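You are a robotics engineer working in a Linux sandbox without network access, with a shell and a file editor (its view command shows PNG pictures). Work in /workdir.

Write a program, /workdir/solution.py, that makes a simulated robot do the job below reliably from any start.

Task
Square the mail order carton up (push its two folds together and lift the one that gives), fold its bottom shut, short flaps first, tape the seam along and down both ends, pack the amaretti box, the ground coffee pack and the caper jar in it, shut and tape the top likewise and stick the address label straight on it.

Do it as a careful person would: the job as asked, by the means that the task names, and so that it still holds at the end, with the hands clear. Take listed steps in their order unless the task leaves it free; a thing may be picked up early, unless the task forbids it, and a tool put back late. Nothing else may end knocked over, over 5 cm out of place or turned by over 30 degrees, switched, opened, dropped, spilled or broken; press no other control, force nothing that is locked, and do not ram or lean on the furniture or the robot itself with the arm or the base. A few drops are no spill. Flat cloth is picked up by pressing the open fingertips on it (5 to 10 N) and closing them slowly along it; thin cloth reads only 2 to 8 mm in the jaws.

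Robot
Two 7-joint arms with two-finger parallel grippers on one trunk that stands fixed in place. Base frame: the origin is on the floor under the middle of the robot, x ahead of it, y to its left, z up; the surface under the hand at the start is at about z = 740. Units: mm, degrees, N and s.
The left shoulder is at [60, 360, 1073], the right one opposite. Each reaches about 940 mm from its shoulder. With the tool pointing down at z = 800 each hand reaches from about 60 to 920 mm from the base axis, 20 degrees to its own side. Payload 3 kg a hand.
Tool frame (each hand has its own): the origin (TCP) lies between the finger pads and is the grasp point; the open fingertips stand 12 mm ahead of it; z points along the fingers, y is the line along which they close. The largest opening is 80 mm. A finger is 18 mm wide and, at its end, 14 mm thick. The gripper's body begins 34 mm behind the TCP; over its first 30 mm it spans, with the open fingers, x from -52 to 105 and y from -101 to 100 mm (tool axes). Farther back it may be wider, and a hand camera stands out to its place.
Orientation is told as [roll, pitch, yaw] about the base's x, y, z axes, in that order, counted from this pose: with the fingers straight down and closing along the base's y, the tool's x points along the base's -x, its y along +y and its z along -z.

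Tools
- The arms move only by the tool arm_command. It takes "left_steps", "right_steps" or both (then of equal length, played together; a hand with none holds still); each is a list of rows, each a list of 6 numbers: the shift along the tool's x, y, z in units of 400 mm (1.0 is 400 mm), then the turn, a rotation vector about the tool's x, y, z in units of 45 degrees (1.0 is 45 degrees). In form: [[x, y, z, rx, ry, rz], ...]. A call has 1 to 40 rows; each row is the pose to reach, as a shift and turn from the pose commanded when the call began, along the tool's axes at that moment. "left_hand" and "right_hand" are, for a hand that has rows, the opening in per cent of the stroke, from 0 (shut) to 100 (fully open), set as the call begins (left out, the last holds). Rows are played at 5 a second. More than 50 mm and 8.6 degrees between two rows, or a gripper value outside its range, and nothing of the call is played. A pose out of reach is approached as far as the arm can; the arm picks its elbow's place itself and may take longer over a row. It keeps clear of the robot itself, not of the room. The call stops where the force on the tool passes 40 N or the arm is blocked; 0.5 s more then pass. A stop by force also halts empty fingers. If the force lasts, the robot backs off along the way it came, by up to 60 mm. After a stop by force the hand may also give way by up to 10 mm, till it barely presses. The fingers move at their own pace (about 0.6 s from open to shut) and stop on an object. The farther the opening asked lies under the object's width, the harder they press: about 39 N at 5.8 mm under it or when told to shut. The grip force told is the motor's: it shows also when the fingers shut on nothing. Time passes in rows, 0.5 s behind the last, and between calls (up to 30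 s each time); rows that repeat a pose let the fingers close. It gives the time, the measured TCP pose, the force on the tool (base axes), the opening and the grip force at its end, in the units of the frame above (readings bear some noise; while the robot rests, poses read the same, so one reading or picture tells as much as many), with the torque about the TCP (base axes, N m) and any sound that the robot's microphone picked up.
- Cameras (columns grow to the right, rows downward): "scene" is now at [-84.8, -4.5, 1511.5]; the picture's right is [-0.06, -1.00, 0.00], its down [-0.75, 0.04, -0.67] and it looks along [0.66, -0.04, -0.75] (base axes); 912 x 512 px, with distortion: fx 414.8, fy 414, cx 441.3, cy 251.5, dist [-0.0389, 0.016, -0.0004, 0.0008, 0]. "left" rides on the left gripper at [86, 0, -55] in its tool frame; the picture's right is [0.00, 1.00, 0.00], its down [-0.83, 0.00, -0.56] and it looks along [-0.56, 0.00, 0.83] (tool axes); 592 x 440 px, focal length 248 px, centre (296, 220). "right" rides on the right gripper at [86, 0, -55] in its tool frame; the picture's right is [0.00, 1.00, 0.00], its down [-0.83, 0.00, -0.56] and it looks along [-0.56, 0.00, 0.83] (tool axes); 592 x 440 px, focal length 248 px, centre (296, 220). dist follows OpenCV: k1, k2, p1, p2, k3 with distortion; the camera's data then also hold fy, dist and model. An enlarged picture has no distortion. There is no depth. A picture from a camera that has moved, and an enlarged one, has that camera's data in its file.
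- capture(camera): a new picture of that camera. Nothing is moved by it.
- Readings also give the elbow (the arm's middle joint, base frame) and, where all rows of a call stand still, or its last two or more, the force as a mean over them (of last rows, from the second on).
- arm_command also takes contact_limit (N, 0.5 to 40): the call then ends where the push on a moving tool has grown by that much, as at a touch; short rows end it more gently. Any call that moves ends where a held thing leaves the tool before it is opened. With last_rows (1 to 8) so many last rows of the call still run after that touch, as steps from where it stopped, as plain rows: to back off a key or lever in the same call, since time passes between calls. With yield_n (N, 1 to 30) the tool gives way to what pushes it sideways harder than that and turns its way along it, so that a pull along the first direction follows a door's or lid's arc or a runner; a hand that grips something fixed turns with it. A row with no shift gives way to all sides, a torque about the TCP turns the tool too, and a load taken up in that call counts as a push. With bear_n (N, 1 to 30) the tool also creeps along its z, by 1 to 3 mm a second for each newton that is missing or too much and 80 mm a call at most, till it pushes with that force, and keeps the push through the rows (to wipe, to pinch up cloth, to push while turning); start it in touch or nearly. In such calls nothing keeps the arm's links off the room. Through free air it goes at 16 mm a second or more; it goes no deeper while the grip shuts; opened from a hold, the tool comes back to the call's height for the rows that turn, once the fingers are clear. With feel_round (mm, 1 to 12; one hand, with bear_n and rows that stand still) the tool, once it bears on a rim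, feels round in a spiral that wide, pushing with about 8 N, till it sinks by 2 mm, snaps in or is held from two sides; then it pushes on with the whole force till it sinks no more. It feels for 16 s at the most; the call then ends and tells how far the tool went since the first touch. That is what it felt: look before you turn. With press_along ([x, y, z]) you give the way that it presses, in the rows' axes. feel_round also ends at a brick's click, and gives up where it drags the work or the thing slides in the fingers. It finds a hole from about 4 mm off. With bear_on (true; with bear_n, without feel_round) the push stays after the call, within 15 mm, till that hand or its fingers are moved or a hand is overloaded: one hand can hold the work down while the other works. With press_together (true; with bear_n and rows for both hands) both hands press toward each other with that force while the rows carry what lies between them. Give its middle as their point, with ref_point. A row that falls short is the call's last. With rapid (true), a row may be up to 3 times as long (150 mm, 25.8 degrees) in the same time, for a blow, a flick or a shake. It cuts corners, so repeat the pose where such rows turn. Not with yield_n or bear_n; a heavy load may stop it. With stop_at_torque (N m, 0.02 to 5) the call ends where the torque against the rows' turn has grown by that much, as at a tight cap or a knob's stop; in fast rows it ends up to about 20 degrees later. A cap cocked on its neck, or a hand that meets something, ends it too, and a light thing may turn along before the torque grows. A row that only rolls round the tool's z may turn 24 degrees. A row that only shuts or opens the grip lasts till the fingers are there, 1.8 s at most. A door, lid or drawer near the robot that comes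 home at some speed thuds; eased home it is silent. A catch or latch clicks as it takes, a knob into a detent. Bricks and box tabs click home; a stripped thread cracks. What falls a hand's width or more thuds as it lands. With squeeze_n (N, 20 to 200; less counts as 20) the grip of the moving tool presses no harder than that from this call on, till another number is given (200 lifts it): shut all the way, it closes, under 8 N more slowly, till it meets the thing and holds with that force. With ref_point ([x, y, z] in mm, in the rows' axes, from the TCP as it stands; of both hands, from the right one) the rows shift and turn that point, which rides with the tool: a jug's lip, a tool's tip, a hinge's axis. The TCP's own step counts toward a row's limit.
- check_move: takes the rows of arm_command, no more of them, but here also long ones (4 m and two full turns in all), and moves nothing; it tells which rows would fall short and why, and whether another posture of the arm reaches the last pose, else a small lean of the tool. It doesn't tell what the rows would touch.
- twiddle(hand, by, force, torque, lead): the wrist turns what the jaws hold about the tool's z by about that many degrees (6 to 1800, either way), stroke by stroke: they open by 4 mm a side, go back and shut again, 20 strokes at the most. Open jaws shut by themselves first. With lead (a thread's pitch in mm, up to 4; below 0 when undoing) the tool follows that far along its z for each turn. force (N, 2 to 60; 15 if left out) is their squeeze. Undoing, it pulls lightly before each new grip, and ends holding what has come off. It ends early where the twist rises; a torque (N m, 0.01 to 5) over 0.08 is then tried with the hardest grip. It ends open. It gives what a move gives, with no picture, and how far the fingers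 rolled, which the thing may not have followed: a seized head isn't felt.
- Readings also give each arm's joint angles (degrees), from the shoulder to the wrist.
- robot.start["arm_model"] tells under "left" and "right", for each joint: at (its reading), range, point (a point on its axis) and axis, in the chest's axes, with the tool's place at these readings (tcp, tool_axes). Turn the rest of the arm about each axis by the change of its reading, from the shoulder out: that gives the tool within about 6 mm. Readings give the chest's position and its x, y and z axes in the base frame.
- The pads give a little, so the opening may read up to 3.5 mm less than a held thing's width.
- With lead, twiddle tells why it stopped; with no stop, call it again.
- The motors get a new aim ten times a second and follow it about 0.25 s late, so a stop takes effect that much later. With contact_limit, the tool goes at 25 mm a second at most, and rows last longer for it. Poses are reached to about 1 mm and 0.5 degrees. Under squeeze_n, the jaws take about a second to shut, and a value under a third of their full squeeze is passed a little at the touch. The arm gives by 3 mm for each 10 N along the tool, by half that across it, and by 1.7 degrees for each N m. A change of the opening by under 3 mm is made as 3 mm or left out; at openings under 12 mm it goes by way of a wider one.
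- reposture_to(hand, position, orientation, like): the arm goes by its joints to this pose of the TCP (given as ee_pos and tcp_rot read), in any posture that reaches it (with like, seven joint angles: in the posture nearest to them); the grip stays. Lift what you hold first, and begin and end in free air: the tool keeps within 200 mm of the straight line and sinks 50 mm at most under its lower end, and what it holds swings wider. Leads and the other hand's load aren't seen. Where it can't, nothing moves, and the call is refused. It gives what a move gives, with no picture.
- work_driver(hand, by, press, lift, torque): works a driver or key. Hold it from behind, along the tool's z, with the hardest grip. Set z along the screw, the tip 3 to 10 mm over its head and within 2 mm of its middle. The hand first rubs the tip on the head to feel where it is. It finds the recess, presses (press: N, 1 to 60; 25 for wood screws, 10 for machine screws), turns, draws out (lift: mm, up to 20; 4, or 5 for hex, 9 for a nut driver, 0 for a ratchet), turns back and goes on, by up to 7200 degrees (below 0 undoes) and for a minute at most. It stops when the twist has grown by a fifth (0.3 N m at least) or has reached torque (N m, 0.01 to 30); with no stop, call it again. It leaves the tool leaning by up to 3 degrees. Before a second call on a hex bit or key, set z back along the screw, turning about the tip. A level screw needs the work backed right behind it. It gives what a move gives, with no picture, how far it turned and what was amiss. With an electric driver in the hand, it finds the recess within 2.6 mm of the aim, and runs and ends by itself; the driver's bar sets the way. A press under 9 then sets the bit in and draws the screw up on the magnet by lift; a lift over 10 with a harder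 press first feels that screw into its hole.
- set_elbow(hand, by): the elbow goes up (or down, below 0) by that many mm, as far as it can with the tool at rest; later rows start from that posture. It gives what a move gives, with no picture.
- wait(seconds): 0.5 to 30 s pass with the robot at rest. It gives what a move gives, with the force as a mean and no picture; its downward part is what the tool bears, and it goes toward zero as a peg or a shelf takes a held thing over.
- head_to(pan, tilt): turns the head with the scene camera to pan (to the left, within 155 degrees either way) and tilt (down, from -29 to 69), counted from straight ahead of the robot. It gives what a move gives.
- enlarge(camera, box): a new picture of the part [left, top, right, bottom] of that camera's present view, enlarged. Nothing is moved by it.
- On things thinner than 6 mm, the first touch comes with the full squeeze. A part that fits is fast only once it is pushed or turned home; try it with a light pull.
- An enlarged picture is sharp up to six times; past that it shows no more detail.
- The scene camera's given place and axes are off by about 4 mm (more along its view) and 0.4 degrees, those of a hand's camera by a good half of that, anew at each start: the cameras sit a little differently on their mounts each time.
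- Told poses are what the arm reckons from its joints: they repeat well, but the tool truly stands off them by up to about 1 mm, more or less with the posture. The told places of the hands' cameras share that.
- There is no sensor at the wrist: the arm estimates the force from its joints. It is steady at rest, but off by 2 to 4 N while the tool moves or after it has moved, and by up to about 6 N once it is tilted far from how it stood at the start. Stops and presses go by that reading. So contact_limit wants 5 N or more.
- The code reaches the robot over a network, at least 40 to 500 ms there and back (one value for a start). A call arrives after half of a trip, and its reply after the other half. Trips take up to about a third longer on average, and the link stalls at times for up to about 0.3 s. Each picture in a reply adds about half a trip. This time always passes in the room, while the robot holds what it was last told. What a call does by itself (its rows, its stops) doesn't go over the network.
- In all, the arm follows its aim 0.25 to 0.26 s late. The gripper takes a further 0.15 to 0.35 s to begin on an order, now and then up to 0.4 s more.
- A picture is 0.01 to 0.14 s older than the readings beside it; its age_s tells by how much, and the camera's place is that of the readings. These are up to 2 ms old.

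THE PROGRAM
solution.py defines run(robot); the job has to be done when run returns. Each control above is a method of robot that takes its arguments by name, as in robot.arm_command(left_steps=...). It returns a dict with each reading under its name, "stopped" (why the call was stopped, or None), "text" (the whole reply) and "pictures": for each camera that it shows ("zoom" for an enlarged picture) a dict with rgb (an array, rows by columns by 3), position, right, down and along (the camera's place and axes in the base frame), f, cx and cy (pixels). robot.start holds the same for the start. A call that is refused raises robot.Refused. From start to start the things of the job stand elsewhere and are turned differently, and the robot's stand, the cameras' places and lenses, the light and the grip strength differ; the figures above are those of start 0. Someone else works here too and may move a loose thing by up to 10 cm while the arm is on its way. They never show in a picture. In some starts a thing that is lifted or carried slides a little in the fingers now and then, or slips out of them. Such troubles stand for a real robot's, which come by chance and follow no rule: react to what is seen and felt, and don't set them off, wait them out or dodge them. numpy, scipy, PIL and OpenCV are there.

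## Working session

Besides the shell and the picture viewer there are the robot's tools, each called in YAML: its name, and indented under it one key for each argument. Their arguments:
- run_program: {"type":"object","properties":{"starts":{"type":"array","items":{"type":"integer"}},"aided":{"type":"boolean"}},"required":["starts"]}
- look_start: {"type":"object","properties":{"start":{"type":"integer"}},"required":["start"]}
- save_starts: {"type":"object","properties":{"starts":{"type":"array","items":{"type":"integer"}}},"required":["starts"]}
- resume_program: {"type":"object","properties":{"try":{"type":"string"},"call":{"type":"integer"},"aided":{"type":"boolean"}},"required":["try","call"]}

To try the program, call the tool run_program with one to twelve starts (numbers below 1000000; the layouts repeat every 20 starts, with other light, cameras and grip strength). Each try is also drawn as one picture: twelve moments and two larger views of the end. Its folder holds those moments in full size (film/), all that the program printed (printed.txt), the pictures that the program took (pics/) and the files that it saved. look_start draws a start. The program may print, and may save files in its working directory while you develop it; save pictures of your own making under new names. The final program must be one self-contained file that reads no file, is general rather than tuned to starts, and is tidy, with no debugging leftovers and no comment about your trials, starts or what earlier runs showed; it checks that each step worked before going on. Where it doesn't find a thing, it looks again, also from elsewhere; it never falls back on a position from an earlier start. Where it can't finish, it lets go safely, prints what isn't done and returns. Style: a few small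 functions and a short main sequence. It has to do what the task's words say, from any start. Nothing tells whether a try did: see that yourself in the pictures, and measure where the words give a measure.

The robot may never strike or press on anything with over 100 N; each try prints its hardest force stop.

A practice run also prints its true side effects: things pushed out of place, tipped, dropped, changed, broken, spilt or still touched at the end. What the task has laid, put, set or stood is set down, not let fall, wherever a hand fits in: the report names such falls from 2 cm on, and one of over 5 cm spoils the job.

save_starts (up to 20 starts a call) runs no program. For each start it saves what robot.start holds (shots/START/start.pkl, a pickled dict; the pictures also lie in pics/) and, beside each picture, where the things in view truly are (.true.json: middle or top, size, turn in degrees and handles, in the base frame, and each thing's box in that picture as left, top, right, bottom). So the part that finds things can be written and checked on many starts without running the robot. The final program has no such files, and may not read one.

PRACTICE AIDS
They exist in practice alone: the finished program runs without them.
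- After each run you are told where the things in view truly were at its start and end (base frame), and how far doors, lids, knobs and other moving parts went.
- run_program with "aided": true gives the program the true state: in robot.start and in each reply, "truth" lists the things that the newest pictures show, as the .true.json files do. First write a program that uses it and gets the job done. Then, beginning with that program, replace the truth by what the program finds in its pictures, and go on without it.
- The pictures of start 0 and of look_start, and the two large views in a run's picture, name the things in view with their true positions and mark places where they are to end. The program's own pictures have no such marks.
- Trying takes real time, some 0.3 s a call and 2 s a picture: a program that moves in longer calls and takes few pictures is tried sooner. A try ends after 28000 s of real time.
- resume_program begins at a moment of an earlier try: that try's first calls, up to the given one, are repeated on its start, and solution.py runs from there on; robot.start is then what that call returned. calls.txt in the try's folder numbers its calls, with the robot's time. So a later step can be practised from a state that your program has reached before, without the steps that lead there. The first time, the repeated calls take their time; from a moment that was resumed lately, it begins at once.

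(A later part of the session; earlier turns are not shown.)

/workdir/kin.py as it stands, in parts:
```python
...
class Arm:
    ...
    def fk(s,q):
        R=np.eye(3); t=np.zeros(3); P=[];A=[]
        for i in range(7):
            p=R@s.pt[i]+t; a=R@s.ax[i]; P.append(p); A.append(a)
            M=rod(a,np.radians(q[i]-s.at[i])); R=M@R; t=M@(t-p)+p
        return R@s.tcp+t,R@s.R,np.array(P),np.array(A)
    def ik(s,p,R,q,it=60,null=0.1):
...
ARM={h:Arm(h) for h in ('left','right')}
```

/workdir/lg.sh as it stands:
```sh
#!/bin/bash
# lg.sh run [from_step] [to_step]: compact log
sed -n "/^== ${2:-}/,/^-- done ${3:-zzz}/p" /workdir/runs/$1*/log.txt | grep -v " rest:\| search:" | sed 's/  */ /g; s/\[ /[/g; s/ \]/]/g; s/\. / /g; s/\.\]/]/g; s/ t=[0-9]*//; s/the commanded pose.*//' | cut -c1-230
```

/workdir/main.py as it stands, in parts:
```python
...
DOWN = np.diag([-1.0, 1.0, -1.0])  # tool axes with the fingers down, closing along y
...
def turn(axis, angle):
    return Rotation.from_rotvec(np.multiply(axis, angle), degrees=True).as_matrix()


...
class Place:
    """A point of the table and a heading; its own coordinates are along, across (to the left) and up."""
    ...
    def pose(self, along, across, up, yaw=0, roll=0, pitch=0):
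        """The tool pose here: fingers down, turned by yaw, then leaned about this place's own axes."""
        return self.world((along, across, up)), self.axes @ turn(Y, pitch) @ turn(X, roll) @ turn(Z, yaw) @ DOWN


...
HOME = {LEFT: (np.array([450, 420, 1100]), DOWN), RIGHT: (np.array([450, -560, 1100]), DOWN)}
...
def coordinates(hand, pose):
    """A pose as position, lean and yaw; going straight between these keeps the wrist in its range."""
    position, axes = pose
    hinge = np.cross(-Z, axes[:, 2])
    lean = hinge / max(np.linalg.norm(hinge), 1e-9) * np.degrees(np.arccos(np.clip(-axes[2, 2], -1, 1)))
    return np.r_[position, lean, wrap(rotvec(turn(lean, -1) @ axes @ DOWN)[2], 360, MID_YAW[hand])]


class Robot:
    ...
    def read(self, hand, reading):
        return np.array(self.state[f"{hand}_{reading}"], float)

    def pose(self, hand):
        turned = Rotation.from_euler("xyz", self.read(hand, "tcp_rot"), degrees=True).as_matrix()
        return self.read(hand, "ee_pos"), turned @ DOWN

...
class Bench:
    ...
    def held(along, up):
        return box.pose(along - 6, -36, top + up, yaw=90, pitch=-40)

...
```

resume_program:
  try: "057_start0"
  call: 128
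  aided: true

```text
start 0: the program ran to its end; ended at 1138 s after 397 calls; force stops 1, the hardest at 45 N; side effects: amaretti box was let fall 2 cm into its place; ground coffee pack was let fall 3 cm into its place; picture: runs/058_start0/film.png
truly, at the start (base frame, mm): amaretti box middle [455.0, 7.0, 765.0], turned 80.0 degrees; mail order carton inside top [608.0, -127.0, 818.0], turned -147.0 degrees; ground coffee pack middle [563.0, 95.0, 762.0], turned -106.0 degrees; caper jar middle [456.0, 168.0, 770.0], turned 99.0 degrees; address label middle [725.0, 44.0, 815.0], turned -100.0 degrees; label feeder middle [751.0, 40.0, 777.0], turned -100.0 degrees; mail order carton back top flap middle [561.0, -329.0, 751.0], turned to 0.0 degrees (shut 90.0, open 0.0); mail order carton back wall middle [510.0, -251.0, 751.0], turned to 178.0 degrees (shut 90.0, open 0.0); mail order carton left bottom flap middle [615.0, -74.0, 748.0], turned to 0.0 degrees (shut 90.0, open 0.0); mail order carton front top flap middle [687.0, -247.0, 742.0], turned to 0.0 degrees (shut 90.0, open 0.0); mail order carton right wall middle [480.0, -271.0, 744.0], turned to 2.0 degrees (shut 90.0, open 0.0); mail order carton left top flap middle [714.0, -224.0, 748.0], turned to 0.0 degrees (shut 90.0, open 0.0); mail order carton left wall middle [664.0, -149.0, 748.0], turned to 2.0 degrees (shut 90.0, open 0.0); mail order carton front bottom flap middle [583.0, -90.0, 742.0], turned to 0.0 degrees (shut 90.0, open 0.0); mail order carton back bottom flap middle [458.0, -173.0, 751.0], turned to 0.0 degrees (shut 90.0, open 0.0); red tape gun middle [632.0, -575.0, 769.0], turned 22.0 degrees
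truly, at the end (base frame, mm): mail order carton middle [529.0, -96.0, 797.0], turned 10.0 degrees; amaretti box middle [490.0, -168.0, 772.0], turned 10.0 degrees; mail order carton inside top [543.0, -171.0, 748.0], turned 10.0 degrees; ground coffee pack middle [600.0, -145.0, 770.0], turned 10.0 degrees; caper jar middle [558.0, -218.0, 773.0], turned 70.0 degrees; address label middle [552.0, -206.0, 855.0], turned -79.0 degrees; red tape gun middle [630.0, -570.0, 769.0], turned 21.0 degrees; mail order carton back top flap middle [556.0, -208.0, 853.0], turned to 90.1 degrees (shut 90.0, open 0.0); mail order carton back wall middle [563.0, -246.0, 797.0], turned to 92.5 degrees (shut 90.0, open 0.0)
truly, parts that move: mail order carton back top flap turns from 90 (shut) to 0 (open) degrees: 0 at the start, -105 to 90.3 on the way, 90.1 at the end; mail order carton back wall turns from 90 (shut) to 0 (open) degrees: 178 at the start, 45 to 178 on the way, 92.5 at the end; mail order carton left bottom flap turns from 90 (shut) to 0 (open) degrees: 0 at the start, -0.5 to 172 on the way, 89.7 at the end; mail order carton front top flap turns from 90 (shut) to 0 (open) degrees: 0 at the start, -104.8 to 90.3 on the way, 90.1 at the end; mail order carton right wall turns from 90 (shut) to 0 (open) degrees: 2 at the start, 2 to 135 on the way, 87.5 at the end; mail order carton left top flap turns from 90 (shut) to 0 (open) degrees: 0 at the start, -1.6 to 110.2 on the way, 89.8 at the end; mail order carton left wall turns from 90 (shut) to 0 (open) degrees: 2 at the start, 2 to 135 on the way, 87.5 at the end; mail order carton front bottom flap turns from 90 (shut) to 0 (open) degrees: 0 at the start, -2.1 to 90.5 on the way, 90 at the end
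tape_top: the arm was stopped: stopped in row 15 (right hand): the force on the tool passed its limit at 45 N (the readings are from after the stop); the commanded pose is now the measured one
stick_label: a pose is out of reach
stick_label: the label is not to be seen
stick_label: the label is not to be seen
FAILED in stick_label call 524 Trouble(Trouble('the label is not to be seen'))
clock 1137.9 real 1021 s
```

```bash
cd /workdir; ./lg.sh 058 tape_bottom tape_bottom | sed -n '36,80p'; ./lg.sh 058 pack_goods pack_goods | grep -v "pick_good" | cut -c1-170
```

```text
[162] feel:1016 r p[647.4 -159.9 1126.4] r[30 70 -52] F[-1.6 1.1 -4.1] T[27 0 -22] o21.9 g39 e1357 
[163] feel:1016 r p[648.1 -159.9 1126.3] r[30 70 -52] F[-1.8 1.1 1] T[22 1 -28] o21.9 g39 e1356 
[164] feel:1016 r p[648 -160 1125.9] r[30 70 -52] F[-2.3 1.1 3.5] T[27 2 -39] o21.9 g38 e1356 
[165] run_tape:1028 r p[616.4 -165.8 1125.8] r[31 70 -51] F[-0.5 1.9 3.3] T[33 -5 -20] o21.9 g38 e1370 
[166] run_tape:1029 l p[475.1 -190.6 968.3] r[0 0 10] F[0.6 -0.3 0.2] T[-14 -13 -19] o32.6 g0 e1254 
[167] run_tape:1030 l p[447.2 -22.8 1027.6] r[0 0 9] F[1.2 -0.4 -1.2] T[-9 4 1] o79.7 g0 e1358 
[168] run_tape:1031 r p[452.8 -194.2 1125.3] r[42 67 -41] F[-1.5 0.4 2.7] T[16 -21 -23] o21.9 g39 e1399 
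[169] run_tape:1032 l p[559 -85 989.3] r[0 -40 -80] F[1.8 0.6 0.5] T[-27 1 -25] o79.7 g0 e1339 
[170] run_tape:1033 l p[564.6 -114.3 954] r[0 -40 -80] F[1.6 1 1.1] T[-33 28 -20] o79.7 g0 e1312 
[171] run_tape:1034 l p[564.5 -115.4 942.9] r[0 -40 -80] F[0.5 0.3 11.9] T[-38 34 -39] o79.6 g0 e1307 
[172] run_tape:1035 r p[338.6 -213.5 1083.3] r[66 52 -20] F[-2.6 0.8 -3.2] T[11 23 -28] o21.9 g39 e1369 
[173] feel:1016 r p[337.7 -213.7 1083.9] r[66 51 -20] F[-0.9 0.4 -3.2] T[2 25 -21] o21.9 g38 e1369 
[174] feel:1016 r p[339.4 -213.5 1083.5] r[66 52 -20] F[-2.3 0.6 -4.9] T[7 11 -34] o21.9 g39 e1370 
[175] feel:1016 r p[340.2 -213.3 1084] r[66 52 -20] F[-2.7 0.5 -5.4] T[20 10 -43] o21.9 g38 e1370 
[176] feel:1016 r p[342.1 -212.6 1083.4] r[66 52 -20] F[-2.6 0.1 -5.4] T[34 15 -34] o21.9 g38 e1370 
[177] feel:1016 r p[343.1 -212.8 1083.9] r[66 52 -20] F[-2.9 0.3 -4.9] T[17 13 -35] o21.9 g39 e1372 
[178] feel:1016 r p[344.5 -211.8 1082.7] r[66 52 -20] F[-3.8 0.8 -5.3] T[11 52 -17] o21.9 g39 e1372 
[179] feel:1016 r p[345.4 -212.2 1082.9] r[66 52 -20] F[-5.7 1.9 -4.5] T[5 65 -29] o21.9 g38 e1374 
[180] feel:1016 r p[347.1 -211.6 1083.2] r[66 52 -20] F[-5.7 1.6 -5.1] T[12 80 -25] o21.9 g38 e1375 
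[181] feel:1016 r p[347.9 -210.7 1082.9] r[65 52 -20] F[-6.2 1.2 -4.7] T[-6 80 -26] o22.1 g39 e1375 
[182] run_tape:1037 r p[324.3 -215.9 1033.9] r[72 44 -16] F[-4.3 1 -4] T[2 64 -6] o21.9 g39 e1378 
[183] run_tape:1038 r p[375.3 -207 1061.5] r[54 61 -30] F[-13.8 -1.4 5.8] T[-7 93 -21] o22.3 g39 e1393 
[184] run_tape:1039 r p[358.1 -209.8 1058.4] r[55 60 -29] F[-2.6 2.2 -4.7] T[2 11 -18] o21.9 g39 e1388 
[185] run_tape:1040 r p[347.7 -279.9 1078.4] r[55 60 -29] F[-3 0.1 -6.7] T[40 13 -21] o21.9 g39 e1388 
[186] run_tape:1041 l p[564.6 -94.9 967.2] r[0 -40 -80] F[2.1 1.2 0.4] T[-15 26 -39] o79.7 g0 e1323 
[187] run_tape:1042 r p[349.1 -430.4 1138.5] r[55 60 -29] F[-2.6 2.4 -5.4] T[-3 11 -22] o21.9 g38 e1397 
[189] return_gun:980 r p[599.7 -603.5 799.5] r[0 -18 22] F[1.9 -1.9 -4.1] T[11 22 3] o21.9 g39 e1300 
[190] return_gun:981 r p[599 -603.3 768.8] r[0 -18 22] F[0.7 -1.3 -4.7] T[11 21 2] o21.9 g38 e1281 
[191] return_gun:982 r p[598.9 -603.4 769] r[0 -18 22] F[0.9 -1.4 -0.7] T[33 -3 10] o52.0 g0 e1282 
[192] return_gun:983 r p[599 -603.3 827.7] r[0 -18 22] F[1.4 -1.5 0.5] T[26 9 18] o52.0 g0 e1315 
[195] picture right bbf=90 btf=0 bw=92 fbf=90 ftf=1 lbf=94 lw=87 rbf=91 rw=87 C[544 -176 871] yaw 10.3 
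 saw carton (542.8 -175.0 10.6) [86.7 88.6 88.6] match 0.98
[196] picture right bbf=90 btf=0 bw=92 fbf=90 ftf=1 lbf=94 lw=87 rbf=91 rw=87 C[544 -176 871] yaw 10.3 
 shows tape 1.00 (82)
[197] is_taped:1053 r p[433.5 -195.1 1076.9] r[0 0 11] F[0.4 -0.3 1.2] T[14 -10 9] o52.0 g0 e1391 
[198] picture right bbf=90 btf=0 bw=92 fbf=90 ftf=1 lbf=94 lw=87 rbf=91 rtf=1 rw=87 C[544 -176 871] yaw 10.3 
 shows tape 1.00 (82)
 shows tape 1.00 (20)
[199] is_taped:1053 r p[649.5 -153.2 1077.5] r[0 0 -169] F[0.9 0.4 -2.2] T[2 -7 -3] o52.0 g0 e1361 
[200] picture right bbf=90 btf=0 bw=92 fbf=90 ftf=1 lbf=94 ltf=-1 lw=87 rw=87 C[544 -176 871] yaw 10.3 
 shows tape 0.78 (64)
 shows tape 1.00 (20)
-- done tape_bottom at call 200
== pack_goods
[229] picture right bbf=90 btf=-52 bw=92 fbf=90 ftf=-52 lbf=90 ltf=0 lw=87 rtf=1 rw=87 C[540.5 -171 797] yaw 8.2 
 saw carton (540.2 -171.0 8.4) [92.1 -0.1 -54.1] match 0.97
[232] picture left btf=-52 bw=92 ftf=-52 ltf=0 rtf=1 I[537.0, -171.0, 748.0] 8.0 
 saw amaretti box (576.9 246.3 -0.2) err -0.1 -3.7 -0.2 match 0.98
[234] picture left btf=-52 bw=92 fbf=90 ftf=-52 ltf=0 rbf=90 rtf=1 rw=87 I[537.0, -171.0, 748.0] 8.0 
[239] pack_good:1139 l p[500.1 -161.9 924.8] r[0 0 -171] F[2.1 0.7 -1.3] T[-16 8 0] o49.8 g18 e1269 
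[240] pack_good:1141 l p[483.7 -165.6 822.9] r[0 0 -172] F[0.1 2.4 10.4] T[-44 12 10] o49.8 g18 e1229 
[241] pack_good:1143 l p[483.6 -165.4 822.7] r[0 0 -172] F[1.9 -0.4 10.5] T[-10 16 -12] o58.8 g0 e1229 
[242] pack_good:1144 l p[483.1 -164.3 876.6] r[0 0 -172] F[3.5 -0.2 0.9] T[1 12 -13] o58.8 g0 e1256 
[243] is_packed:1127 l p[483.9 -165.7 970] r[0 0 -172] F[0.2 0.3 -0.3] T[-29 1 -1] o58.8 g0 e1290 
[244] picture left bbf=90 btf=-52 bw=92 fbf=90 ftf=-52 lbf=90 ltf=0 lw=87 rtf=1 rw=87 C[540.5 -167 797] yaw 8.7 
 shows red 0.08 (134)
[247] picture right bbf=90 btf=-52 bw=92 fbf=90 ftf=-52 lbf=90 ltf=0 lw=87 rtf=1 rw=87 C[540.5 -167 797] yaw 8.7 
 saw carton (541.0 -166.2 8.4) [92.4 -1.1 -56.8] match 0.97
[250] picture left btf=-52 ftf=-52 ltf=0 rtf=1 rw=87 I[537.0, -167.0, 748.0] 9.0 
 saw ground coffee pack (728.6 214.7 -0.2) err 0.6 -4.3 0.8 match 0.95
[252] picture left btf=-52 fbf=90 ftf=-52 ltf=0 rbf=90 rtf=1 rw=87 I[537.0, -167.0, 748.0] 9.0 
[257] pack_good:1139 l p[590.2 -144.2 925.1] r[0 0 8] F[1.7 1.3 -2.1] T[-22 8 2] o47.1 g17 e1237 
[258] pack_good:1141 l p[598.5 -142.9 822.6] r[0 -1 8] F[-0.3 1.7 7] T[11 9 11] o47.1 g17 e1186 
[259] pack_good:1143 l p[598.8 -143.5 821.6] r[0 0 8] F[-3.1 3.5 11.1] T[-16 -2 5] o56.1 g0 e1185 
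[260] pack_good:1144 l p[599.3 -141.2 875] r[0 0 8] F[1.4 0.9 -0.4] T[-35 16 -2] o56.1 g0 e1213 
[261] is_packed:1127 l p[597.5 -143 970.1] r[0 0 8] F[2.1 1 -1.2] T[-42 21 -23] o56.1 g0 e1248 
[262] picture left bbf=90 btf=-52 bw=92 fbf=90 ftf=-52 ltf=0 lw=87 rbf=89 rtf=-1 rw=87 C[544 -167.5 797] yaw 9.5 
 shows green 0.11 (179)
[265] picture right bbf=90 btf=-52 bw=92 fbf=90 ftf=-52 lbf=89 ltf=0 lw=87 rtf=-1 rw=87 C[544 -167.5 797] yaw 9.5 
 saw carton (544.8 -167.2 9.6) [91.8 -1.6 -54.7] match 0.97
[268] picture left btf=-52 fbf=90 ftf=-52 lbf=89 ltf=0 lw=87 rtf=-1 rw=87 C[544 -167.5 797] yaw 9.5 
 saw caper jar (454.2 164.8 -19.7) err -1.8 -3.2 -28.7 match 0.92
[270] picture left btf=-52 fbf=90 ftf=-52 lbf=89 ltf=0 lw=87 rbf=89 rtf=-1 rw=87 C[544 -167.5 797] yaw 9.5 
[275] pack_good:1139 l p[554.2 -208.1 924.2] r[0 0 -80] F[2.7 0.9 -2.7] T[-20 23 -5] o43.4 g18 e1217 
[276] pack_good:1141 l p[555.2 -210.6 813.7] r[0 -1 -80] F[1.6 -0.7 6.9] T[-60 1 16] o43.4 g18 e1164 
[277] pack_good:1143 l p[555.5 -210.9 811.5] r[0 -1 -80] F[0.9 -2.2 9.6] T[-60 -16 9] o52.4 g0 e1163 
[278] pack_good:1144 l p[555 -208.4 864.8] r[0 0 -80] F[2.3 -0.6 -0.6] T[-3 11 12] o52.4 g0 e1192 
[279] is_packed:1127 l p[555.3 -210.9 970.6] r[0 0 -80] F[2.6 -0.5 -1.5] T[-15 -10 -5] o52.4 g0 e1227 
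[280] picture left bbf=90 btf=-52 bw=92 ftf=-52 lbf=89 ltf=0 lw=87 rbf=89 rtf=-1 rw=87 C[544 -167.5 797] yaw 9.5 
 shows gold 0.07 (119)
-- done pack_goods at call 281
```

View /workdir/runs/058_start0/film.png

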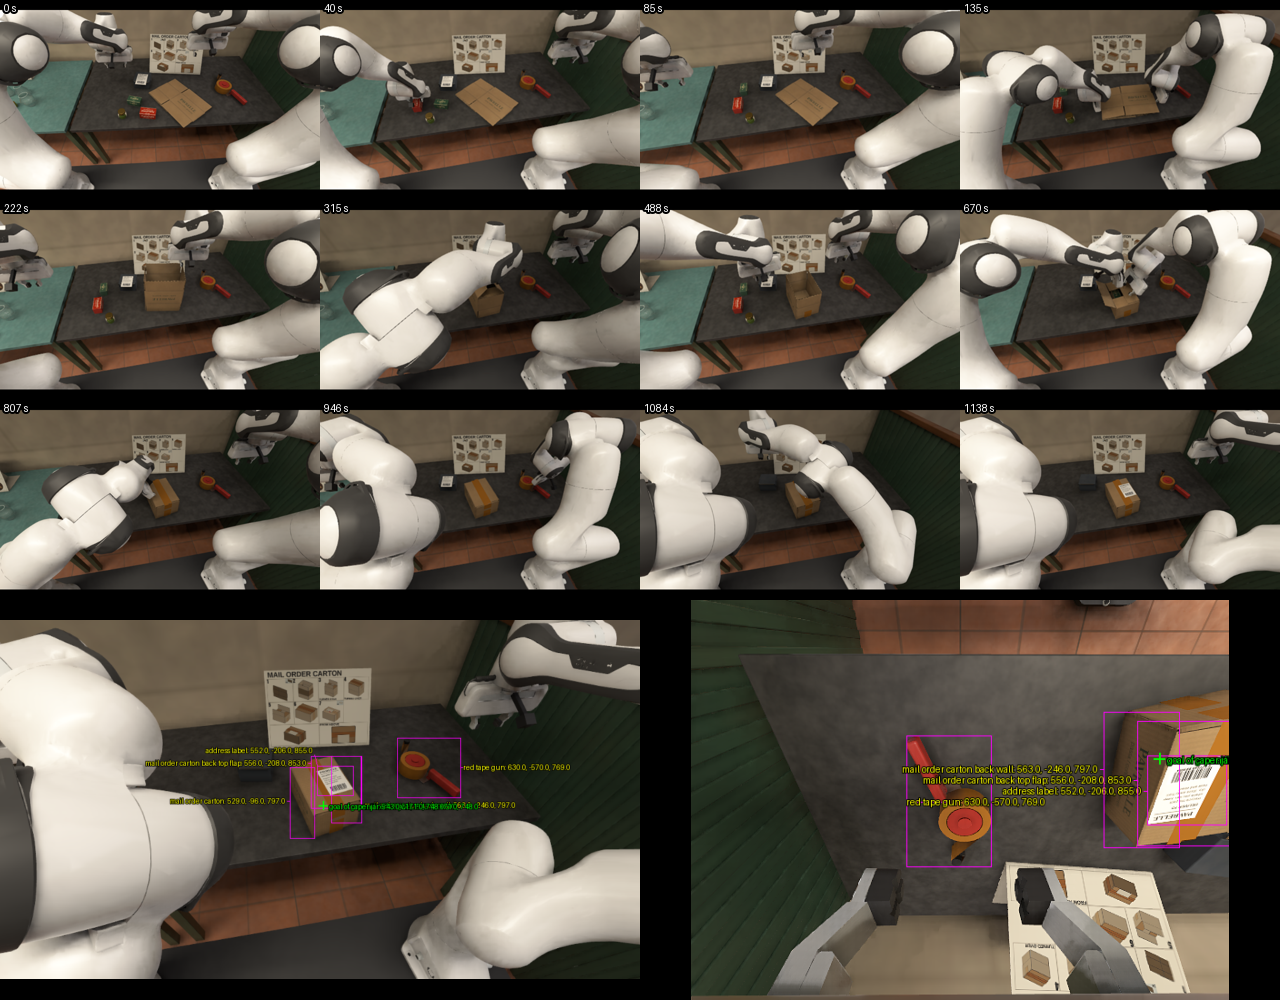

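```bash
cd /workdir && ./lg.sh 058 fold_top | cut -c1-175 | grep -v "feel:\|let_go\|_gun" | awk 'NR<=62'; grep -n "TROUBLE" runs/058_start0/log.txt | cut -c1-120
```

```text
== fold_top
[283] picture right bbf=90 btf=-52 bw=92 fbf=90 ftf=-52 lbf=89 ltf=0 lw=87 rtf=-1 rw=87 C[544 -167.5 797] yaw 9.5 
 saw carton (544.5 -167.5 9.6) [91.8 -1.4 -54.9] match 0.98
[284] stroke_short_flaps:871 l p[357.1 -193 968.9] r[0 -18 -80] F[2.2 1.4 0.2] T[-32 10 -15] o80.1 g0 e1354 | r p[730.2 -141 969.1] r[0 -18 100] F[0.3 -1.5 -1] T[29 -2 -9] o80
[285] stroke_short_flaps:872 l p[361.7 -192 901.2] r[0 -18 -80] F[2 0.4 -0.2] T[-8 12 -7] o80.1 g0 e1330 | r p[725.5 -142.3 900.5] r[0 -18 100] F[0.3 -1.7 0.1] T[25 -8 -10] o8
[286] stroke_short_flaps:874 l p[428.4 -181.7 852.3] r[1 -18 -81] F[0.7 1.2 8.3] T[6 0 1] o79.9 g0 e1292 | r p[661.3 -152.8 851.7] r[0 -18 100] F[-0.6 -1.7 8.5] T[-17 -2 -8] o
[287] stroke_short_flaps:875 l p[427.9 -180.6 889.8] r[0 -18 -80] F[3 0.1 0.3] T[-19 25 -21] o80.1 g0 e1310 | r p[659.9 -153.2 889.8] r[0 -18 100] F[-0.5 -1.2 1.4] T[17 -10 -2
[288] stroke_short_flaps:876 l p[376.1 -40.6 989.8] r[0 -18 -80] F[3.4 0.6 -0.4] T[-19 23 -14] o80.1 g0 e1394 | r p[711.5 -293.4 989.3] r[0 -18 100] F[-0.5 -0.7 0.2] T[16 -20 
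[289] fold_top:943 l p[538.4 -133.2 960] r[0 0 -80] F[1.1 -0.4 -0.4] T[-17 0 4] o50.0 g0 e1294 
[290] fold_top:944 l p[538.2 -133.6 869.7] r[0 0 -81] F[0.8 -0.7 -1.8] T[-9 12 3] o4.1 g0 e1262 
[291] fold_top:945 l p[539 -133.6 817.5] r[0 0 -81] F[1 0.8 7.1] T[1 -2 -4] o0.0 g22 e1233 
[292] get_under:941 r p[574.5 -346.8 879.3] r[0 -40 100] F[-0.5 -1.3 -1.3] T[37 -16 -5] o80.1 g0 e1340 
[293] fold_top:947 r p[552.9 -222.5 900.1] r[0 -40 100] F[0 -3.8 4.4] T[42 -26 -11] o80.1 g0 e1359 
[294] fold_top:948 l p[534.8 -114.2 960.8] r[0 0 -81] F[2.7 -0.2 0.3] T[-4 15 -1] o0.0 g22 e1307 
[295] fold_top:949 r p[550.7 -206.9 869.6] r[0 -40 100] F[0.1 -5.9 11.5] T[16 -1 13] o79.9 g0 e1348 
[296] get_under:941 l p[513.8 11.7 879.9] r[0 -40 -81] F[2.7 1.3 0.7] T[-30 19 -19] o80.1 g0 e1303 
[297] fold_top:951 l p[537.8 -128.3 872] r[0 -40 -80] F[0.8 4.3 7.1] T[-19 26 -37] o80.1 g0 e1269 
[298] fold_top:951 l p[538.1 -128.7 869.9] r[0 -40 -80] F[-0.8 4.6 10.6] T[-15 39 -40] o80.1 g0 e1268 
[299] release_long_flaps:888 l p[532.3 -95.8 911] r[0 -40 -80] F[2.4 0.1 0.2] T[-21 3 -28] o80.1 g0 e1304 | r p[555.9 -238.6 911.6] r[0 -40 100] F[-0.5 -2.2 0.2] T[30 -24 -9] 
[300] release_long_flaps:889 l p[520.9 -32.3 981.7] r[0 -40 -80] F[1.3 0.6 1.3] T[-22 21 -10] o80.1 g0 e1359 | r p[566.6 -302.8 981] r[0 -40 100] F[-0.7 0.6 -0.4] T[9 -22 5] o
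[303] picture right bbf=90 btf=46 bw=92 fbf=90 ftf=37 lbf=89 ltf=88 lw=87 rtf=88 rw=87 C[544.5 -167 797] yaw 9.3 
 saw carton (542.5 -165.5 9.6) [91.8 90 43.5] match 0.98
-- done fold_top at call 303
== tape_top
[305] picture right bbf=90 btf=46 bw=92 fbf=90 ftf=37 lbf=89 ltf=88 lw=87 rtf=88 rw=87 C[544.5 -167 797] yaw 9.3 
 saw carton (542.5 -166.0 9.6) [91.8 90 43.5] match 0.98
[307] hold_long_flaps:990 l p[473 -178.3 937.1] r[0 0 9] F[2.2 0.1 0] T[-29 19 0] o80.1 g0 e1211 
[308] hold_long_flaps:991 l p[473.3 -178.2 907.9] r[0 0 10] F[1.9 1.6 0.4] T[-22 -7 17] o80.1 g0 e1200 
[309] hold_long_flaps:994 l p[473.6 -178.1 904.3] r[0 0 10] F[0.5 0.4 0.9] T[-15 2 -3] o62.9 g0 e1198 
[310] hold_long_flaps:994 l p[473.6 -178.9 896.6] r[0 0 10] F[1.2 0.2 3.3] T[-7 5 -20] o50.3 g0 e1194 
[311] hold_long_flaps:994 l p[473.8 -179.2 889.2] r[0 0 10] F[1.2 0.2 5.3] T[3 23 4] o41.5 g0 e1190 
[312] hold_long_flaps:994 l p[474 -179 879.5] r[0 0 10] F[2 -2 6.7] T[-18 15 -6] o35.4 g0 e1187 
[313] hold_long_flaps:994 l p[474 -178.6 866.7] r[0 0 10] F[-0.1 1.2 8.5] T[-25 -3 8] o32.0 g0 e1182 
[314] hold_long_flaps:995 r p[599.9 -327.6 1042.2] r[0 0 100] F[0.9 -2.3 -0.2] T[34 2 -6] o80.1 g0 e1387 
[315] picture right bbf=90 btf=89 bw=92 fbf=90 ftf=90 lbf=89 ltf=89 lw=87 rbf=89 rtf=89 I[541.0, -168.0, 748.0] 10.0 
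 held at (548.8 -166.5 9.6) match 0.93
[317] picture right bbf=90 btf=89 bw=92 fbf=90 ftf=90 lbf=89 ltf=89 lw=87 rbf=89 rtf=89 I[541.0, -168.0, 748.0] 10.0 
 saw tape gun (628.9 -573.0 21.5) match 0.40
[321] picture right bbf=90 btf=89 bw=92 fbf=90 ftf=90 lbf=89 ltf=89 lw=87 rtf=89 I[541.0, -168.0, 748.0] 10.0 
 shows red 1.00 (10)
[322] run_tape:1022 r p[598.2 -599.6 827.7] r[0 -18 22] F[0.2 -1.6 -3.5] T[5 28 -1] o21.9 g38 e1315 
[323] run_tape:1023 r p[599 -600.7 1028.3] r[0 -18 22] F[0.3 -1.4 -5.1] T[-2 25 6] o21.9 g38 e1381 
[324] run_tape:1024 r p[717.4 -133.9 988.9] r[0 72 -80] F[-3.3 -0.1 -4.4] T[4 -12 -29] o21.9 g39 e1264 
[330] run_tape:1026 r p[649.8 -145 1057.8] r[29 70 -53] F[-2.1 1.3 -4] T[-3 5 -28] o21.9 g39 e1340 
[336] run_tape:1028 r p[617.8 -151.7 1053] r[30 70 -51] F[-1.9 0.5 4.6] T[19 -29 -23] o21.9 g38 e1353 
[337] run_tape:1029 l p[473.3 -178.5 892.6] r[0 0 10] F[1.9 0.3 -0.7] T[-24 11 -4] o32.3 g0 e1193 
[338] run_tape:1030 l p[445.1 -10.7 952.9] r[0 0 10] F[1.6 -0.4 -0.6] T[-25 -1 -8] o80.1 g0 e1269 
[339] run_tape:1031 r p[453.5 -180.1 1052.3] r[42 67 -41] F[-1.4 3.3 3.8] T[12 -36 -19] o21.9 g39 e1398 
[340] run_tape:1032 l p[557.7 -72.9 914.3] r[0 -40 -81] F[1.4 1.3 1.5] T[-15 18 -25] o80.1 g0 e1285 
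[341] run_tape:1033 l p[562.5 -102.7 879.1] r[0 -40 -80] F[2.1 1 0.4] T[-40 9 -22] o80.1 g0 e1253 
[342] run_tape:1034 l p[562 -103.2 869.3] r[0 -40 -80] F[-0.6 1.3 15.6] T[-42 40 -31] o80.1 g0 e1248 
[343] run_tape:1035 r p[338.4 -199 1011.1] r[66 52 -20] F[-1.2 2.4 -4.6] T[2 24 -24] o21.9 g39 e1389 
[354] run_tape:1037 r p[323.1 -203.1 976.6] r[73 44 -15] F[-1.9 2.3 -4.5] T[3 12 -31] o21.9 g39 e1395 
[355] tape_seam:1068 r p[322.4 -353.8 1096.9] r[73 43 -14] F[-1.5 1 -5.3] T[35 15 -16] o21.9 g39 e1374 
!! TROUBLE <run_path>.Trouble: the arm was stopped: stopped in row 15 (right hand): the force on the tool passed its limit at 45 N (the readings are from after the stop); 
[361] picture scene bbf=90 btf=90 bw=92 fbf=90 ftf=90 lbf=89 ltf=89 lw=87 rbf=89 rtf=89 rw=87 C[549 -167 797] yaw 9.8 
[369] picture right bbf=90 btf=90 bw=92 fbf=90 ftf=90 lbf=89 ltf=89 lw=87 rtf=89 rw=87 C[549 -167 797] yaw 9.8 
 saw carton (547.0 -167.0 9.6) [93.3 104.4 95.2] match 0.98
[371] hold_long_flaps:990 l p[477.4 -179 935.9] r[0 0 9] F[2 0.5 -1] T[-13 12 -10] o80.1 g0 e1175 
[372] hold_long_flaps:991 l p[477.6 -179 906.8] r[0 0 9] F[1 0.8 0.7] T[-30 0 7] o80.1 g0 e1165 
[373] hold_long_flaps:994 l p[477.9 -178.3 903] r[0 0 9] F[0.6 -0.5 0] T[-34 -14 5] o64.9 g0 e1162 
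[374] hold_long_flaps:994 l p[477.9 -178.1 894.3] r[0 0 9] F[0.1 -0.2 -1] T[-21 -17 -5] o50.7 g0 e1159 
272:!! TROUBLE <run_path>.Trouble: the arm was stopped: stopped in row 15 (right hand): the force on the tool passed its
387:!! TROUBLE <run_path>.OutOfReach: a pose is out of reach
421:!! TROUBLE <run_path>.Trouble: the label is not to be seen
451:!! TROUBLE <run_path>.Trouble: the label is not to be seen
```

```bash
cd /workdir && ./lg.sh 058 stick_label | cut -c1-150 | head -40; grep " rest:" runs/058_start0/log.txt | grep " l p" | sed 's/  */ /g' | awk '{print $1,$0}' | grep -o "^\[[0-9]*\]\| e[0-9]*" | tr '\n' ' '
```

```text
== stick_label
[436] picture right bbf=90 btf=90 bw=92 fbf=90 ftf=90 lbf=89 ltf=89 lw=87 rtf=89 rw=87 C[549 -164 797] yaw 10.3 
 saw carton (547.5 -165.0 10.2) [92.4 90 85.9] match 0.98
[439] picture right bbf=90 btf=90 bw=92 fbf=90 ftf=90 lbf=89 ltf=89 lw=87 rtf=89 rw=87 C[549 -164 797] yaw 10.3 
 saw carton (547.2 -163.5 10.2) [93 94.8 85] match 0.98
[442] picture right bbf=90 btf=90 bw=92 fbf=90 ftf=90 ltf=89 rbf=89 rtf=89 rw=87 I[546.0, -164.0, 748.0] 10.0 
 saw label (723.6 44.8 -9.9) err -1.4 0.8 0.1 match 0.98
[443] peel_label:1180 r p[609.3 64.2 891.3] r[-55 0 80] F[3.6 -0.1 0.1] T[13 29 10] o29.9 g0 e1290 
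[444] peel_label:1181 r p[639.1 59.2 836] r[-55 0 80] F[2.3 0.5 0.3] T[-5 19 13] o29.9 g0 e1251 
[445] peel_label:1182 r p[668.4 53.5 818.4] r[-55 0 80] F[3.1 -0.3 0.6] T[7 29 7] o29.9 g0 e1227 
[446] peel_label:1183 r p[670.9 53.5 825.7] r[-55 0 80] F[0.4 1.2 -0.8] T[-7 13 0] o16.2 g0 e1231 
[447] peel_label:1184 r p[676 54 834.3] r[-55 0 80] F[3 -0.2 -1.8] T[-9 7 11] o16.0 g0 e1233 
[448] peel_label:1185 r p[677.1 53.1 836] r[-56 0 80] F[3.5 -1.3 3.2] T[-4 2 5] o0.3 g17 e1234 
[449] peel_label:1186 r p[638.7 59.2 901.2] r[-55 0 80] F[2.4 0.4 -0.5] T[4 20 10] o0.3 g17 e1285 
[450] peel_label:1187 r p[638.5 59.3 990.9] r[-55 0 80] F[2.8 0.5 0] T[13 17 5] o0.3 g17 e1321 
[451] stick_label:1207 r p[547 -200.7 990.6] r[-40 0 100] F[2.5 -1.9 -0.2] T[20 12 33] o0.3 g17 e1392 
[452] stick_label:1208 r p[509.5 -207.4 883.7] r[-40 0 100] F[4.3 -0.9 2.5] T[14 7 17] o0.3 g16 e1374 
[453] stick_label:1209 l p[579.3 -90.1 939] r[0 -35 -80] F[3.4 0.4 1.1] T[-14 18 -22] o0.0 g23 e1250 
[454] stick_label:1210 l p[590.8 -180 887.8] r[0 -35 -80] F[2.8 0.9 0.3] T[-33 27 -39] o0.0 g23 e1187 
[455] stick_label:1210 l p[591.5 -180 870] r[0 -35 -80] F[0.2 1.5 11] T[-27 28 -3] o0.0 g22 e1178 
[456] stick_label:1211 r p[508.5 -207.3 882.5] r[-40 0 100] F[1.1 -1 -0.2] T[33 3 22] o16.3 g0 e1375 
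[457] stick_label:1212 r p[492.9 -210.2 880.9] r[-40 0 100] F[3 -0.2 -0.5] T[11 25 13] o16.3 g0 e1379 
[458] stick_label:1213 r p[462.6 -215.4 905] r[-40 0 100] F[3 -0.5 0.4] T[19 22 1] o16.3 g0 e1391 
[459] stick_label:1214 r p[463.3 -215.7 925.3] r[-40 0 100] F[1.6 0.1 0.1] T[12 6 12] o16.3 g0 e1395 
!! TROUBLE <run_path>.OutOfReach: a pose is out of reach
[460] picture scene bbf=90 btf=90 bw=92 fbf=90 ftf=90 ltf=89 lw=87 rbf=89 rtf=89 rw=87 C[545 -165 797] yaw 9.8 
[461] let_go:449 l p[591.7 -179.8 870.1] r[0 -35 -80] F[2.2 0.7 1.1] T[-21 15 -18] o12.1 g0 e1178 
[462] let_go:450 l p[586.4 -154.7 917] r[0 -35 -80] F[2.5 1 -0.6] T[-31 5 -13] o12.1 g0 e1212 
[463] let_go:449 r p[463.4 -215.7 924.9] r[-40 0 100] F[1.1 -0.4 0.3] T[8 4 20] o28.4 g0 e1395 
[464] let_go:450 r p[435.1 -220.7 973.8] r[-40 0 100] F[-0.2 -1.6 -0.3] T[21 11 20] o28.4 g0 e1398 
[468] picture right bbf=90 btf=90 bw=92 fbf=90 ftf=90 lbf=89 ltf=89 lw=87 rtf=89 rw=87 C[545 -165 797] yaw 9.8 
[470] picture right bbf=90 btf=90 bw=92 fbf=90 ftf=90 lbf=89 ltf=89 lw=87 rtf=89 rw=87 C[545 -165 797] yaw 9.8 
 saw carton (543.2 -163.0 10.2) [92.7 90 87.3] match 0.76
[472] clear_the_feeder:1165 l p[522.4 -50.4 950.7] r[0 -25 -80] F[2 1.4 -0.8] T[-27 31 -12] o80.1 g0 e1281 
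[473] clear_the_feeder:1166 l p[524.7 -59.6 841.1] r[0 -25 -80] F[1.9 1 -0.2] T[-35 14 -29] o80.1 g0 e1227 
[474] clear_the_feeder:1167 l p[525.1 -65.2 846.4] r[0 -25 -80] F[2.1 1.1 0.4] T[-18 10 -14] o80.1 g0 e1229 
[477] picture right bbf=90 btf=90 bw=92 fbf=90 ftf=90 lbf=89 ltf=89 lw=87 rtf=89 rw=87 C[546 -171 797] yaw 10.3 
[479] picture right bbf=90 btf=90 bw=92 fbf=90 ftf=90 lbf=89 ltf=89 lw=87 rtf=89 rw=87 C[546 -171 797] yaw 10.3 
 saw carton (545.0 -169.3 11.1) [92.2 109.2 86.8] match 0.76
[482] picture right bbf=90 btf=90 bw=92 fbf=90 ftf=90 ltf=89 rbf=89 rtf=89 rw=87 I[543.0, -171.0, 748.0] 10.0 
[188]  e1351 [218]  e1386 [225]  e1386 [245]  e1379 [263]  e1387 [281]  e1387 [301]  e1350 [366]  e1323 [422]  e1278 [465]  e1294 [475]  e1301 [496]  e1302 [523]  e1301 
```

```bash
cd /workdir && cat kin.py; grep -n "^\[3\(4[3-9]\|5[0-5]\)\]" runs/058_start0/log.txt | sed 's/  */ /g' | cut -c1-150; ./lg.sh 058 tape_top tape_top | tail -32 | head -18 | cut -c1-140
```

```text
import pickle,numpy as np
from scipy.spatial.transform import Rotation as Rot
AM=pickle.load(open('/workdir/shots/0/start.pkl','rb'))['arm_model']
CH=np.array([0,0,1072.8])
def rod(a,t):
    K=np.array([[0,-a[2],a[1]],[a[2],0,-a[0]],[-a[1],a[0],0]]); return np.eye(3)+np.sin(t)*K+(1-np.cos(t))*K@K
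class Arm:
    def __init__(s,h):
        m=AM[h]; s.at=np.array(m['at']); s.rg=np.array(m['range']); s.pt=np.array(m['point'])+CH
        s.ax=np.array(m['axis']); s.ax/=np.linalg.norm(s.ax,axis=1)[:,None]; s.tcp=np.array(m['tcp'])+CH; s.R=np.array(m['tool_axes']).T
    def fk(s,q):
        R=np.eye(3); t=np.zeros(3); P=[];A=[]
        for i in range(7):
            p=R@s.pt[i]+t; a=R@s.ax[i]; P.append(p); A.append(a)
            M=rod(a,np.radians(q[i]-s.at[i])); R=M@R; t=M@(t-p)+p
        return R@s.tcp+t,R@s.R,np.array(P),np.array(A)
    def ik(s,p,R,q,it=60,null=0.1):
        q=np.array(q,float); mid=s.rg.mean(1); hw=(s.rg[:,1]-s.rg[:,0])/2
        for k in range(it):
            p1,R1,P,A=s.fk(q); e=np.r_[(p-p1)/300,Rot.from_matrix(R@R1.T).as_rotvec()]
            J=np.r_[np.cross(A,p1-P).T/300,A.T]; Ji=J.T@np.linalg.inv(J@J.T+1e-3*np.eye(6))
            u=(q-mid)/hw; g=-null*u**5*(k<it-8)
            d=Ji@e+(np.eye(7)-Ji@J)@g; d*=min(1,.3/(np.abs(d).max()+1e-9))
            q=np.clip(q+np.degrees(d),s.rg[:,0]+1,s.rg[:,1]-1)
        p1,R1,P,A=s.fk(q)
        return q,np.linalg.norm(p-p1)+3*np.degrees(Rot.from_matrix(R@R1.T).magnitude()),P
    def margin(s,q): return np.minimum(q-s.rg[:,0],s.rg[:,1]-q).min()
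    def track(s,poses,q=None,show=True):
        from lib0 import lerp,angle
        q=s.at if q is None else q; a=s.fk(q)[:2]; worst=(0,999)
        for b in poses:
            b=(np.array(b[0],float),b[1]); n=int(max(1,np.linalg.norm(b[0]-a[0])/40,angle(a[1],b[1])/8)); m=999;E=0
            for k in range(1,n+1):
                q,e,P=s.ik(*lerp(a,b,k/n),q,14); m=min(m,s.margin(q)); E=max(E,e)
            if show: print('  p',b[0].round(),'q',q.round(),'err %.0f margin %.0f'%(E,m),'elbow',P[3].round(),'wrist',P[4].round())
            a=b
        return q
ARM={h:Arm(h) for h in ('left','right')}
254:[343] run_tape:1035 t=779 r p[ 338.4 -199. 1011.1] r[ 66 52 -20] F[-1.2 2.4 -4.6] T[ 2 24 -24] o21.9 g39 e1389 
255:[344] feel:1016 t=780 r p[ 337.9 -199.7 1010.3] r[ 66 52 -20] F[-1.2 2.2 -5.5] T[ 14 28 -21] o21.9 g39 e1389 
256:[345] feel:1016 t=781 r p[ 339.6 -198.9 1010.7] r[ 66 52 -20] F[-2.1 1.3 -6. ] T[ 15 23 -18] o21.9 g39 e1389 
257:[346] feel:1016 t=782 r p[ 340.9 -199. 1010.2] r[ 66 52 -20] F[-2.6 1.2 -5.9] T[ 10 11 -16] o21.9 g39 e1389 
258:[347] feel:1016 t=782 r p[ 341.8 -199. 1010.9] r[ 66 52 -20] F[-2.3 0.6 -5.9] T[ 23 10 -13] o21.9 g39 e1390 
259:[348] feel:1016 t=783 r p[ 343.5 -198.1 1010.3] r[ 66 52 -20] F[-3.3 -0.1 -4.2] T[ 1 45 3] o21.9 g39 e1390 
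260:[349] feel:1016 t=784 r p[ 344.7 -198.3 1010.6] r[ 66 52 -20] F[-4.1 0.2 -4.2] T[ 3 62 1] o21.9 g39 e1391 
261:[350] feel:1016 t=785 r p[ 345.6 -197.6 1010.9] r[ 66 52 -20] F[-5.4 0.2 -4.2] T[ -5 62 -20] o21.9 g39 e1392 
262:[351] feel:1016 t=786 r p[ 347.4 -197.8 1010.3] r[ 66 52 -20] F[-5.7 0.2 -4.2] T[-14 69 -20] o22.1 g39 e1392 
263:[352] feel:1016 t=786 r p[ 348.3 -197.3 1010.1] r[ 65 52 -20] F[-6. 0.3 -5.2] T[ 1 76 -10] o22.1 g38 e1393 
264:[353] feel:1016 t=787 r p[ 349.8 -197.2 1010. ] r[ 65 53 -20] F[-7.2 0.1 -5.5] T[-14 88 -28] o22.1 g38 e1393 
265:[354] run_tape:1037 t=791 r p[ 323.1 -203.1 976.6] r[ 73 44 -15] F[-1.9 2.3 -4.5] T[ 3 12 -31] o21.9 g39 e1395 
266:[355] tape_seam:1068 t=793 r p[ 322.4 -353.8 1096.9] r[ 73 43 -14] F[-1.5 1. -5.3] T[ 35 15 -16] o21.9 g39 e1374 
[407] run_tape:1034 l p[566.9 -103.2 869.2] r[0 -40 -80] F[-1.6 2.3 17.4] T[-35 26 -23] o80.1 g0 e1208 
[408] run_tape:1035 r p[343.2 -201.9 1007.6] r[66 52 -20] F[-2.4 2.7 -4.8] T[11 13 -24] o21.9 g39 e1392 
[409] feel:1016 r p[343.2 -202.2 1007.8] r[66 52 -20] F[-1.7 3 -4.4] T[-2 9 -28] o21.9 g38 e1392 
[410] feel:1016 r p[343.8 -202.2 1007.5] r[66 52 -20] F[-1.8 2.9 -4.9] T[11 8 -14] o21.9 g39 e1393 
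[411] feel:1016 r p[344.9 -201.7 1008.3] r[66 52 -20] F[-1.4 1.9 -5.1] T[18 11 -7] o21.9 g39 e1393 
[412] feel:1016 r p[347 -201.3 1007.7] r[66 52 -20] F[-1.8 2.4 -4.2] T[1 25 -25] o21.9 g38 e1394 
[413] feel:1016 r p[348.1 -201.3 1007.6] r[66 52 -20] F[-3.5 2.1 -3.9] T[-20 47 -14] o21.9 g39 e1393 
[414] feel:1016 r p[349.1 -201 1006.8] r[66 52 -20] F[-4.9 1.2 -4] T[-14 64 -13] o21.9 g39 e1394 
[415] feel:1016 r p[349.9 -200.5 1006.9] r[66 52 -20] F[-5.8 0.6 -3.2] T[-19 83 -20] o21.9 g38 e1395 
[416] run_tape:1037 r p[325.2 -204.8 957.4] r[72 44 -16] F[-4.1 -0.3 -4.3] T[14 62 -4] o21.9 g38 e1398 
[417] run_tape:1038 r p[376.4 -195.8 987] r[54 62 -29] F[-17.7 -1.9 11.2] T[4 94 -19] o22.4 g39 e1398 
[418] run_tape:1039 r p[359.8 -199 983] r[55 60 -29] F[-1.4 0.3 -2.4] T[-7 -4 -9] o21.9 g39 e1398 
[419] run_tape:1040 r p[350.2 -269.2 1003.9] r[55 60 -29] F[-1.6 0.4 -3.2] T[-3 16 -19] o21.9 g39 e1395 
[420] run_tape:1041 l p[566.9 -83.4 891.6] r[0 -40 -80] F[1.4 -0.2 0.3] T[-15 5 -20] o80.1 g0 e1224 
[421] run_tape:1042 r p[351.3 -418.8 1063.6] r[55 60 -29] F[-1.3 1.8 -4.8] T[8 20 -14] o21.9 g39 e1396 
[423] return_gun:980 r p[596.6 -601.9 797.1] r[0 -18 21] F[2.4 -1.8 -2.2] T[12 52 6] o21.9 g38 e1297 
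[424] return_gun:981 r p[596.4 -601.7 768.4] r[0 -18 21] F[1.1 -1.5 2.5] T[28 33 20] o21.9 g39 e1280 
[425] return_gun:982 r p[595.9 -601.6 768.4] r[0 -18 21] F[1.8 -1.8 -0.1] T[25 14 18] o52.0 g0 e1280 
```

```bash
cd /workdir && cat > t4.py <<'EOF'
exec(''.join(open(f'/workdir/src/{f}.py').read() for f in ('a_geometry','b_vision','c_motion')))
import kin
A=kin.ARM['right']; print(A.rg.T)
def tr(poses,hand='right',q=None):
    A=kin.ARM[hand]; q=A.at if q is None else q; a=coordinates(hand,A.fk(q)[:2]); out=[]
    for b in poses:
        b=coordinates(hand,b); n=int(max(1,np.linalg.norm(b[:3]-a[:3])/40,np.abs(b[3:]-a[3:]).max()/8)); E=0
        for c in np.linspace(a,b,n+1)[1:]:
            q,e,P=A.ik(c[:3],turn(c[3:6],1)@turn(Z,c[6])@DOWN,q,14); E=max(E,e)
        out.append((q.round(),E,P[3].round())); a=b
    return out
if __name__=='__main__':
  for spot in ((547,-164,10),(485,-235,10),(505,-210,10),(515,-290,10)):
    box=Place(*spot); held=lambda l,u: box.pose(l-6,-36,114+u,yaw=90,pitch=-40)
    print(spot)
    for r in tr([HOME['right'],Place(640,60,-10).pose(0,0,250,yaw=90,pitch=-55),held(0,135),held(0,100),held(-39,28),held(-85,50),held(-85,71),held(-85,110)])[2:]: print('  ',r[0],'%.0f'%r[1],r[2])
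EOF
python3 t4.py
```

```text
[[-164.  -99. -164.    6. -164.  -33. -209.]
 [ 164.   99.  164.  174.  164.  179.  119.]]
(547, -164, 10)
   [-13.  -3.  21. 142. -96.  -2.   5.] 0 [ 128. -346. 1392.]
   [ -12.    3.   22.  137. -121.    1.   29.] 0 [ 159. -350. 1384.]
   [ -18.    9.   32.  141. -146.   11.   57.] 0 [ 187. -355. 1374.]
   [ -19.   -2.   35.  148. -153.    7.   68.] 0 [ 130. -334. 1391.]
   [ -16.   -5.   32.  148. -151.    3.   68.] 0 [ 112. -330. 1394.]
   [ -14.  -11.   27.  147. -143.   -3.   59.] 0 [  80. -326. 1397.]
(485, -235, 10)
   [   8.  -11.   -8.  147. -133.   -7.   35.] 0 [  79. -368. 1399.]
   [  39.   -8.  -35.  147. -147.   -0.   49.] 0 [ 106. -384. 1395.]
   [  79.   -7.  -72.  154. -163.   12.   67.] 4 [ 134. -390. 1389.]
   [  54.  -22.  -56.  165. -147.   14.   38.] 0 [  70. -463. 1383.]
   [  46.  -26.  -51.  166. -138.   11.   27.] 0 [  44. -468. 1381.]
   [  27.  -29.  -35.  168. -121.    4.   10.] 0 [-1.000e+00 -4.450e+02  1.382e+03]
(505, -210, 10)
   [  -3.   -8.    6.  145. -123.   -6.   28.] 0 [  96. -353. 1397.]
   [  20.   -3.  -12.  142. -148.   -2.   55.] 0 [ 125. -355. 1393.]
   [  28.    1.  -15.  149. -163.   10.   81.] 21 [ 146. -338. 1387.]
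   [  31.  -10.  -20.  158. -159.    9.   68.] 0 [  93. -373. 1397.]
   [  31.  -14.  -23.  158. -151.    6.   56.] 0 [  74. -389. 1398.]
   [  18.  -20.  -15.  160. -133.    0.   35.] 0 [  35. -391. 1397.]
(515, -290, 10)
   [  43.   -9.  -48.  140. -151.   -9.   46.] 0 [ 108. -399. 1393.]
   [  75.  -12.  -80.  142. -146.   -2.   37.] 0 [ 125. -430. 1385.]
   [  85.  -30.  -98.  153. -147.   16.   22.] 0 [ 128. -532. 1342.]
   [  63.  -30.  -81.  161. -145.   13.   17.] 0 [  66. -528. 1353.]
   [  55.  -30.  -73.  162. -137.   11.   11.] 0 [  46. -519. 1358.]
   [  37.  -28.  -55.  163. -124.    3.    0.] 0 [  16. -478. 1374.]
```

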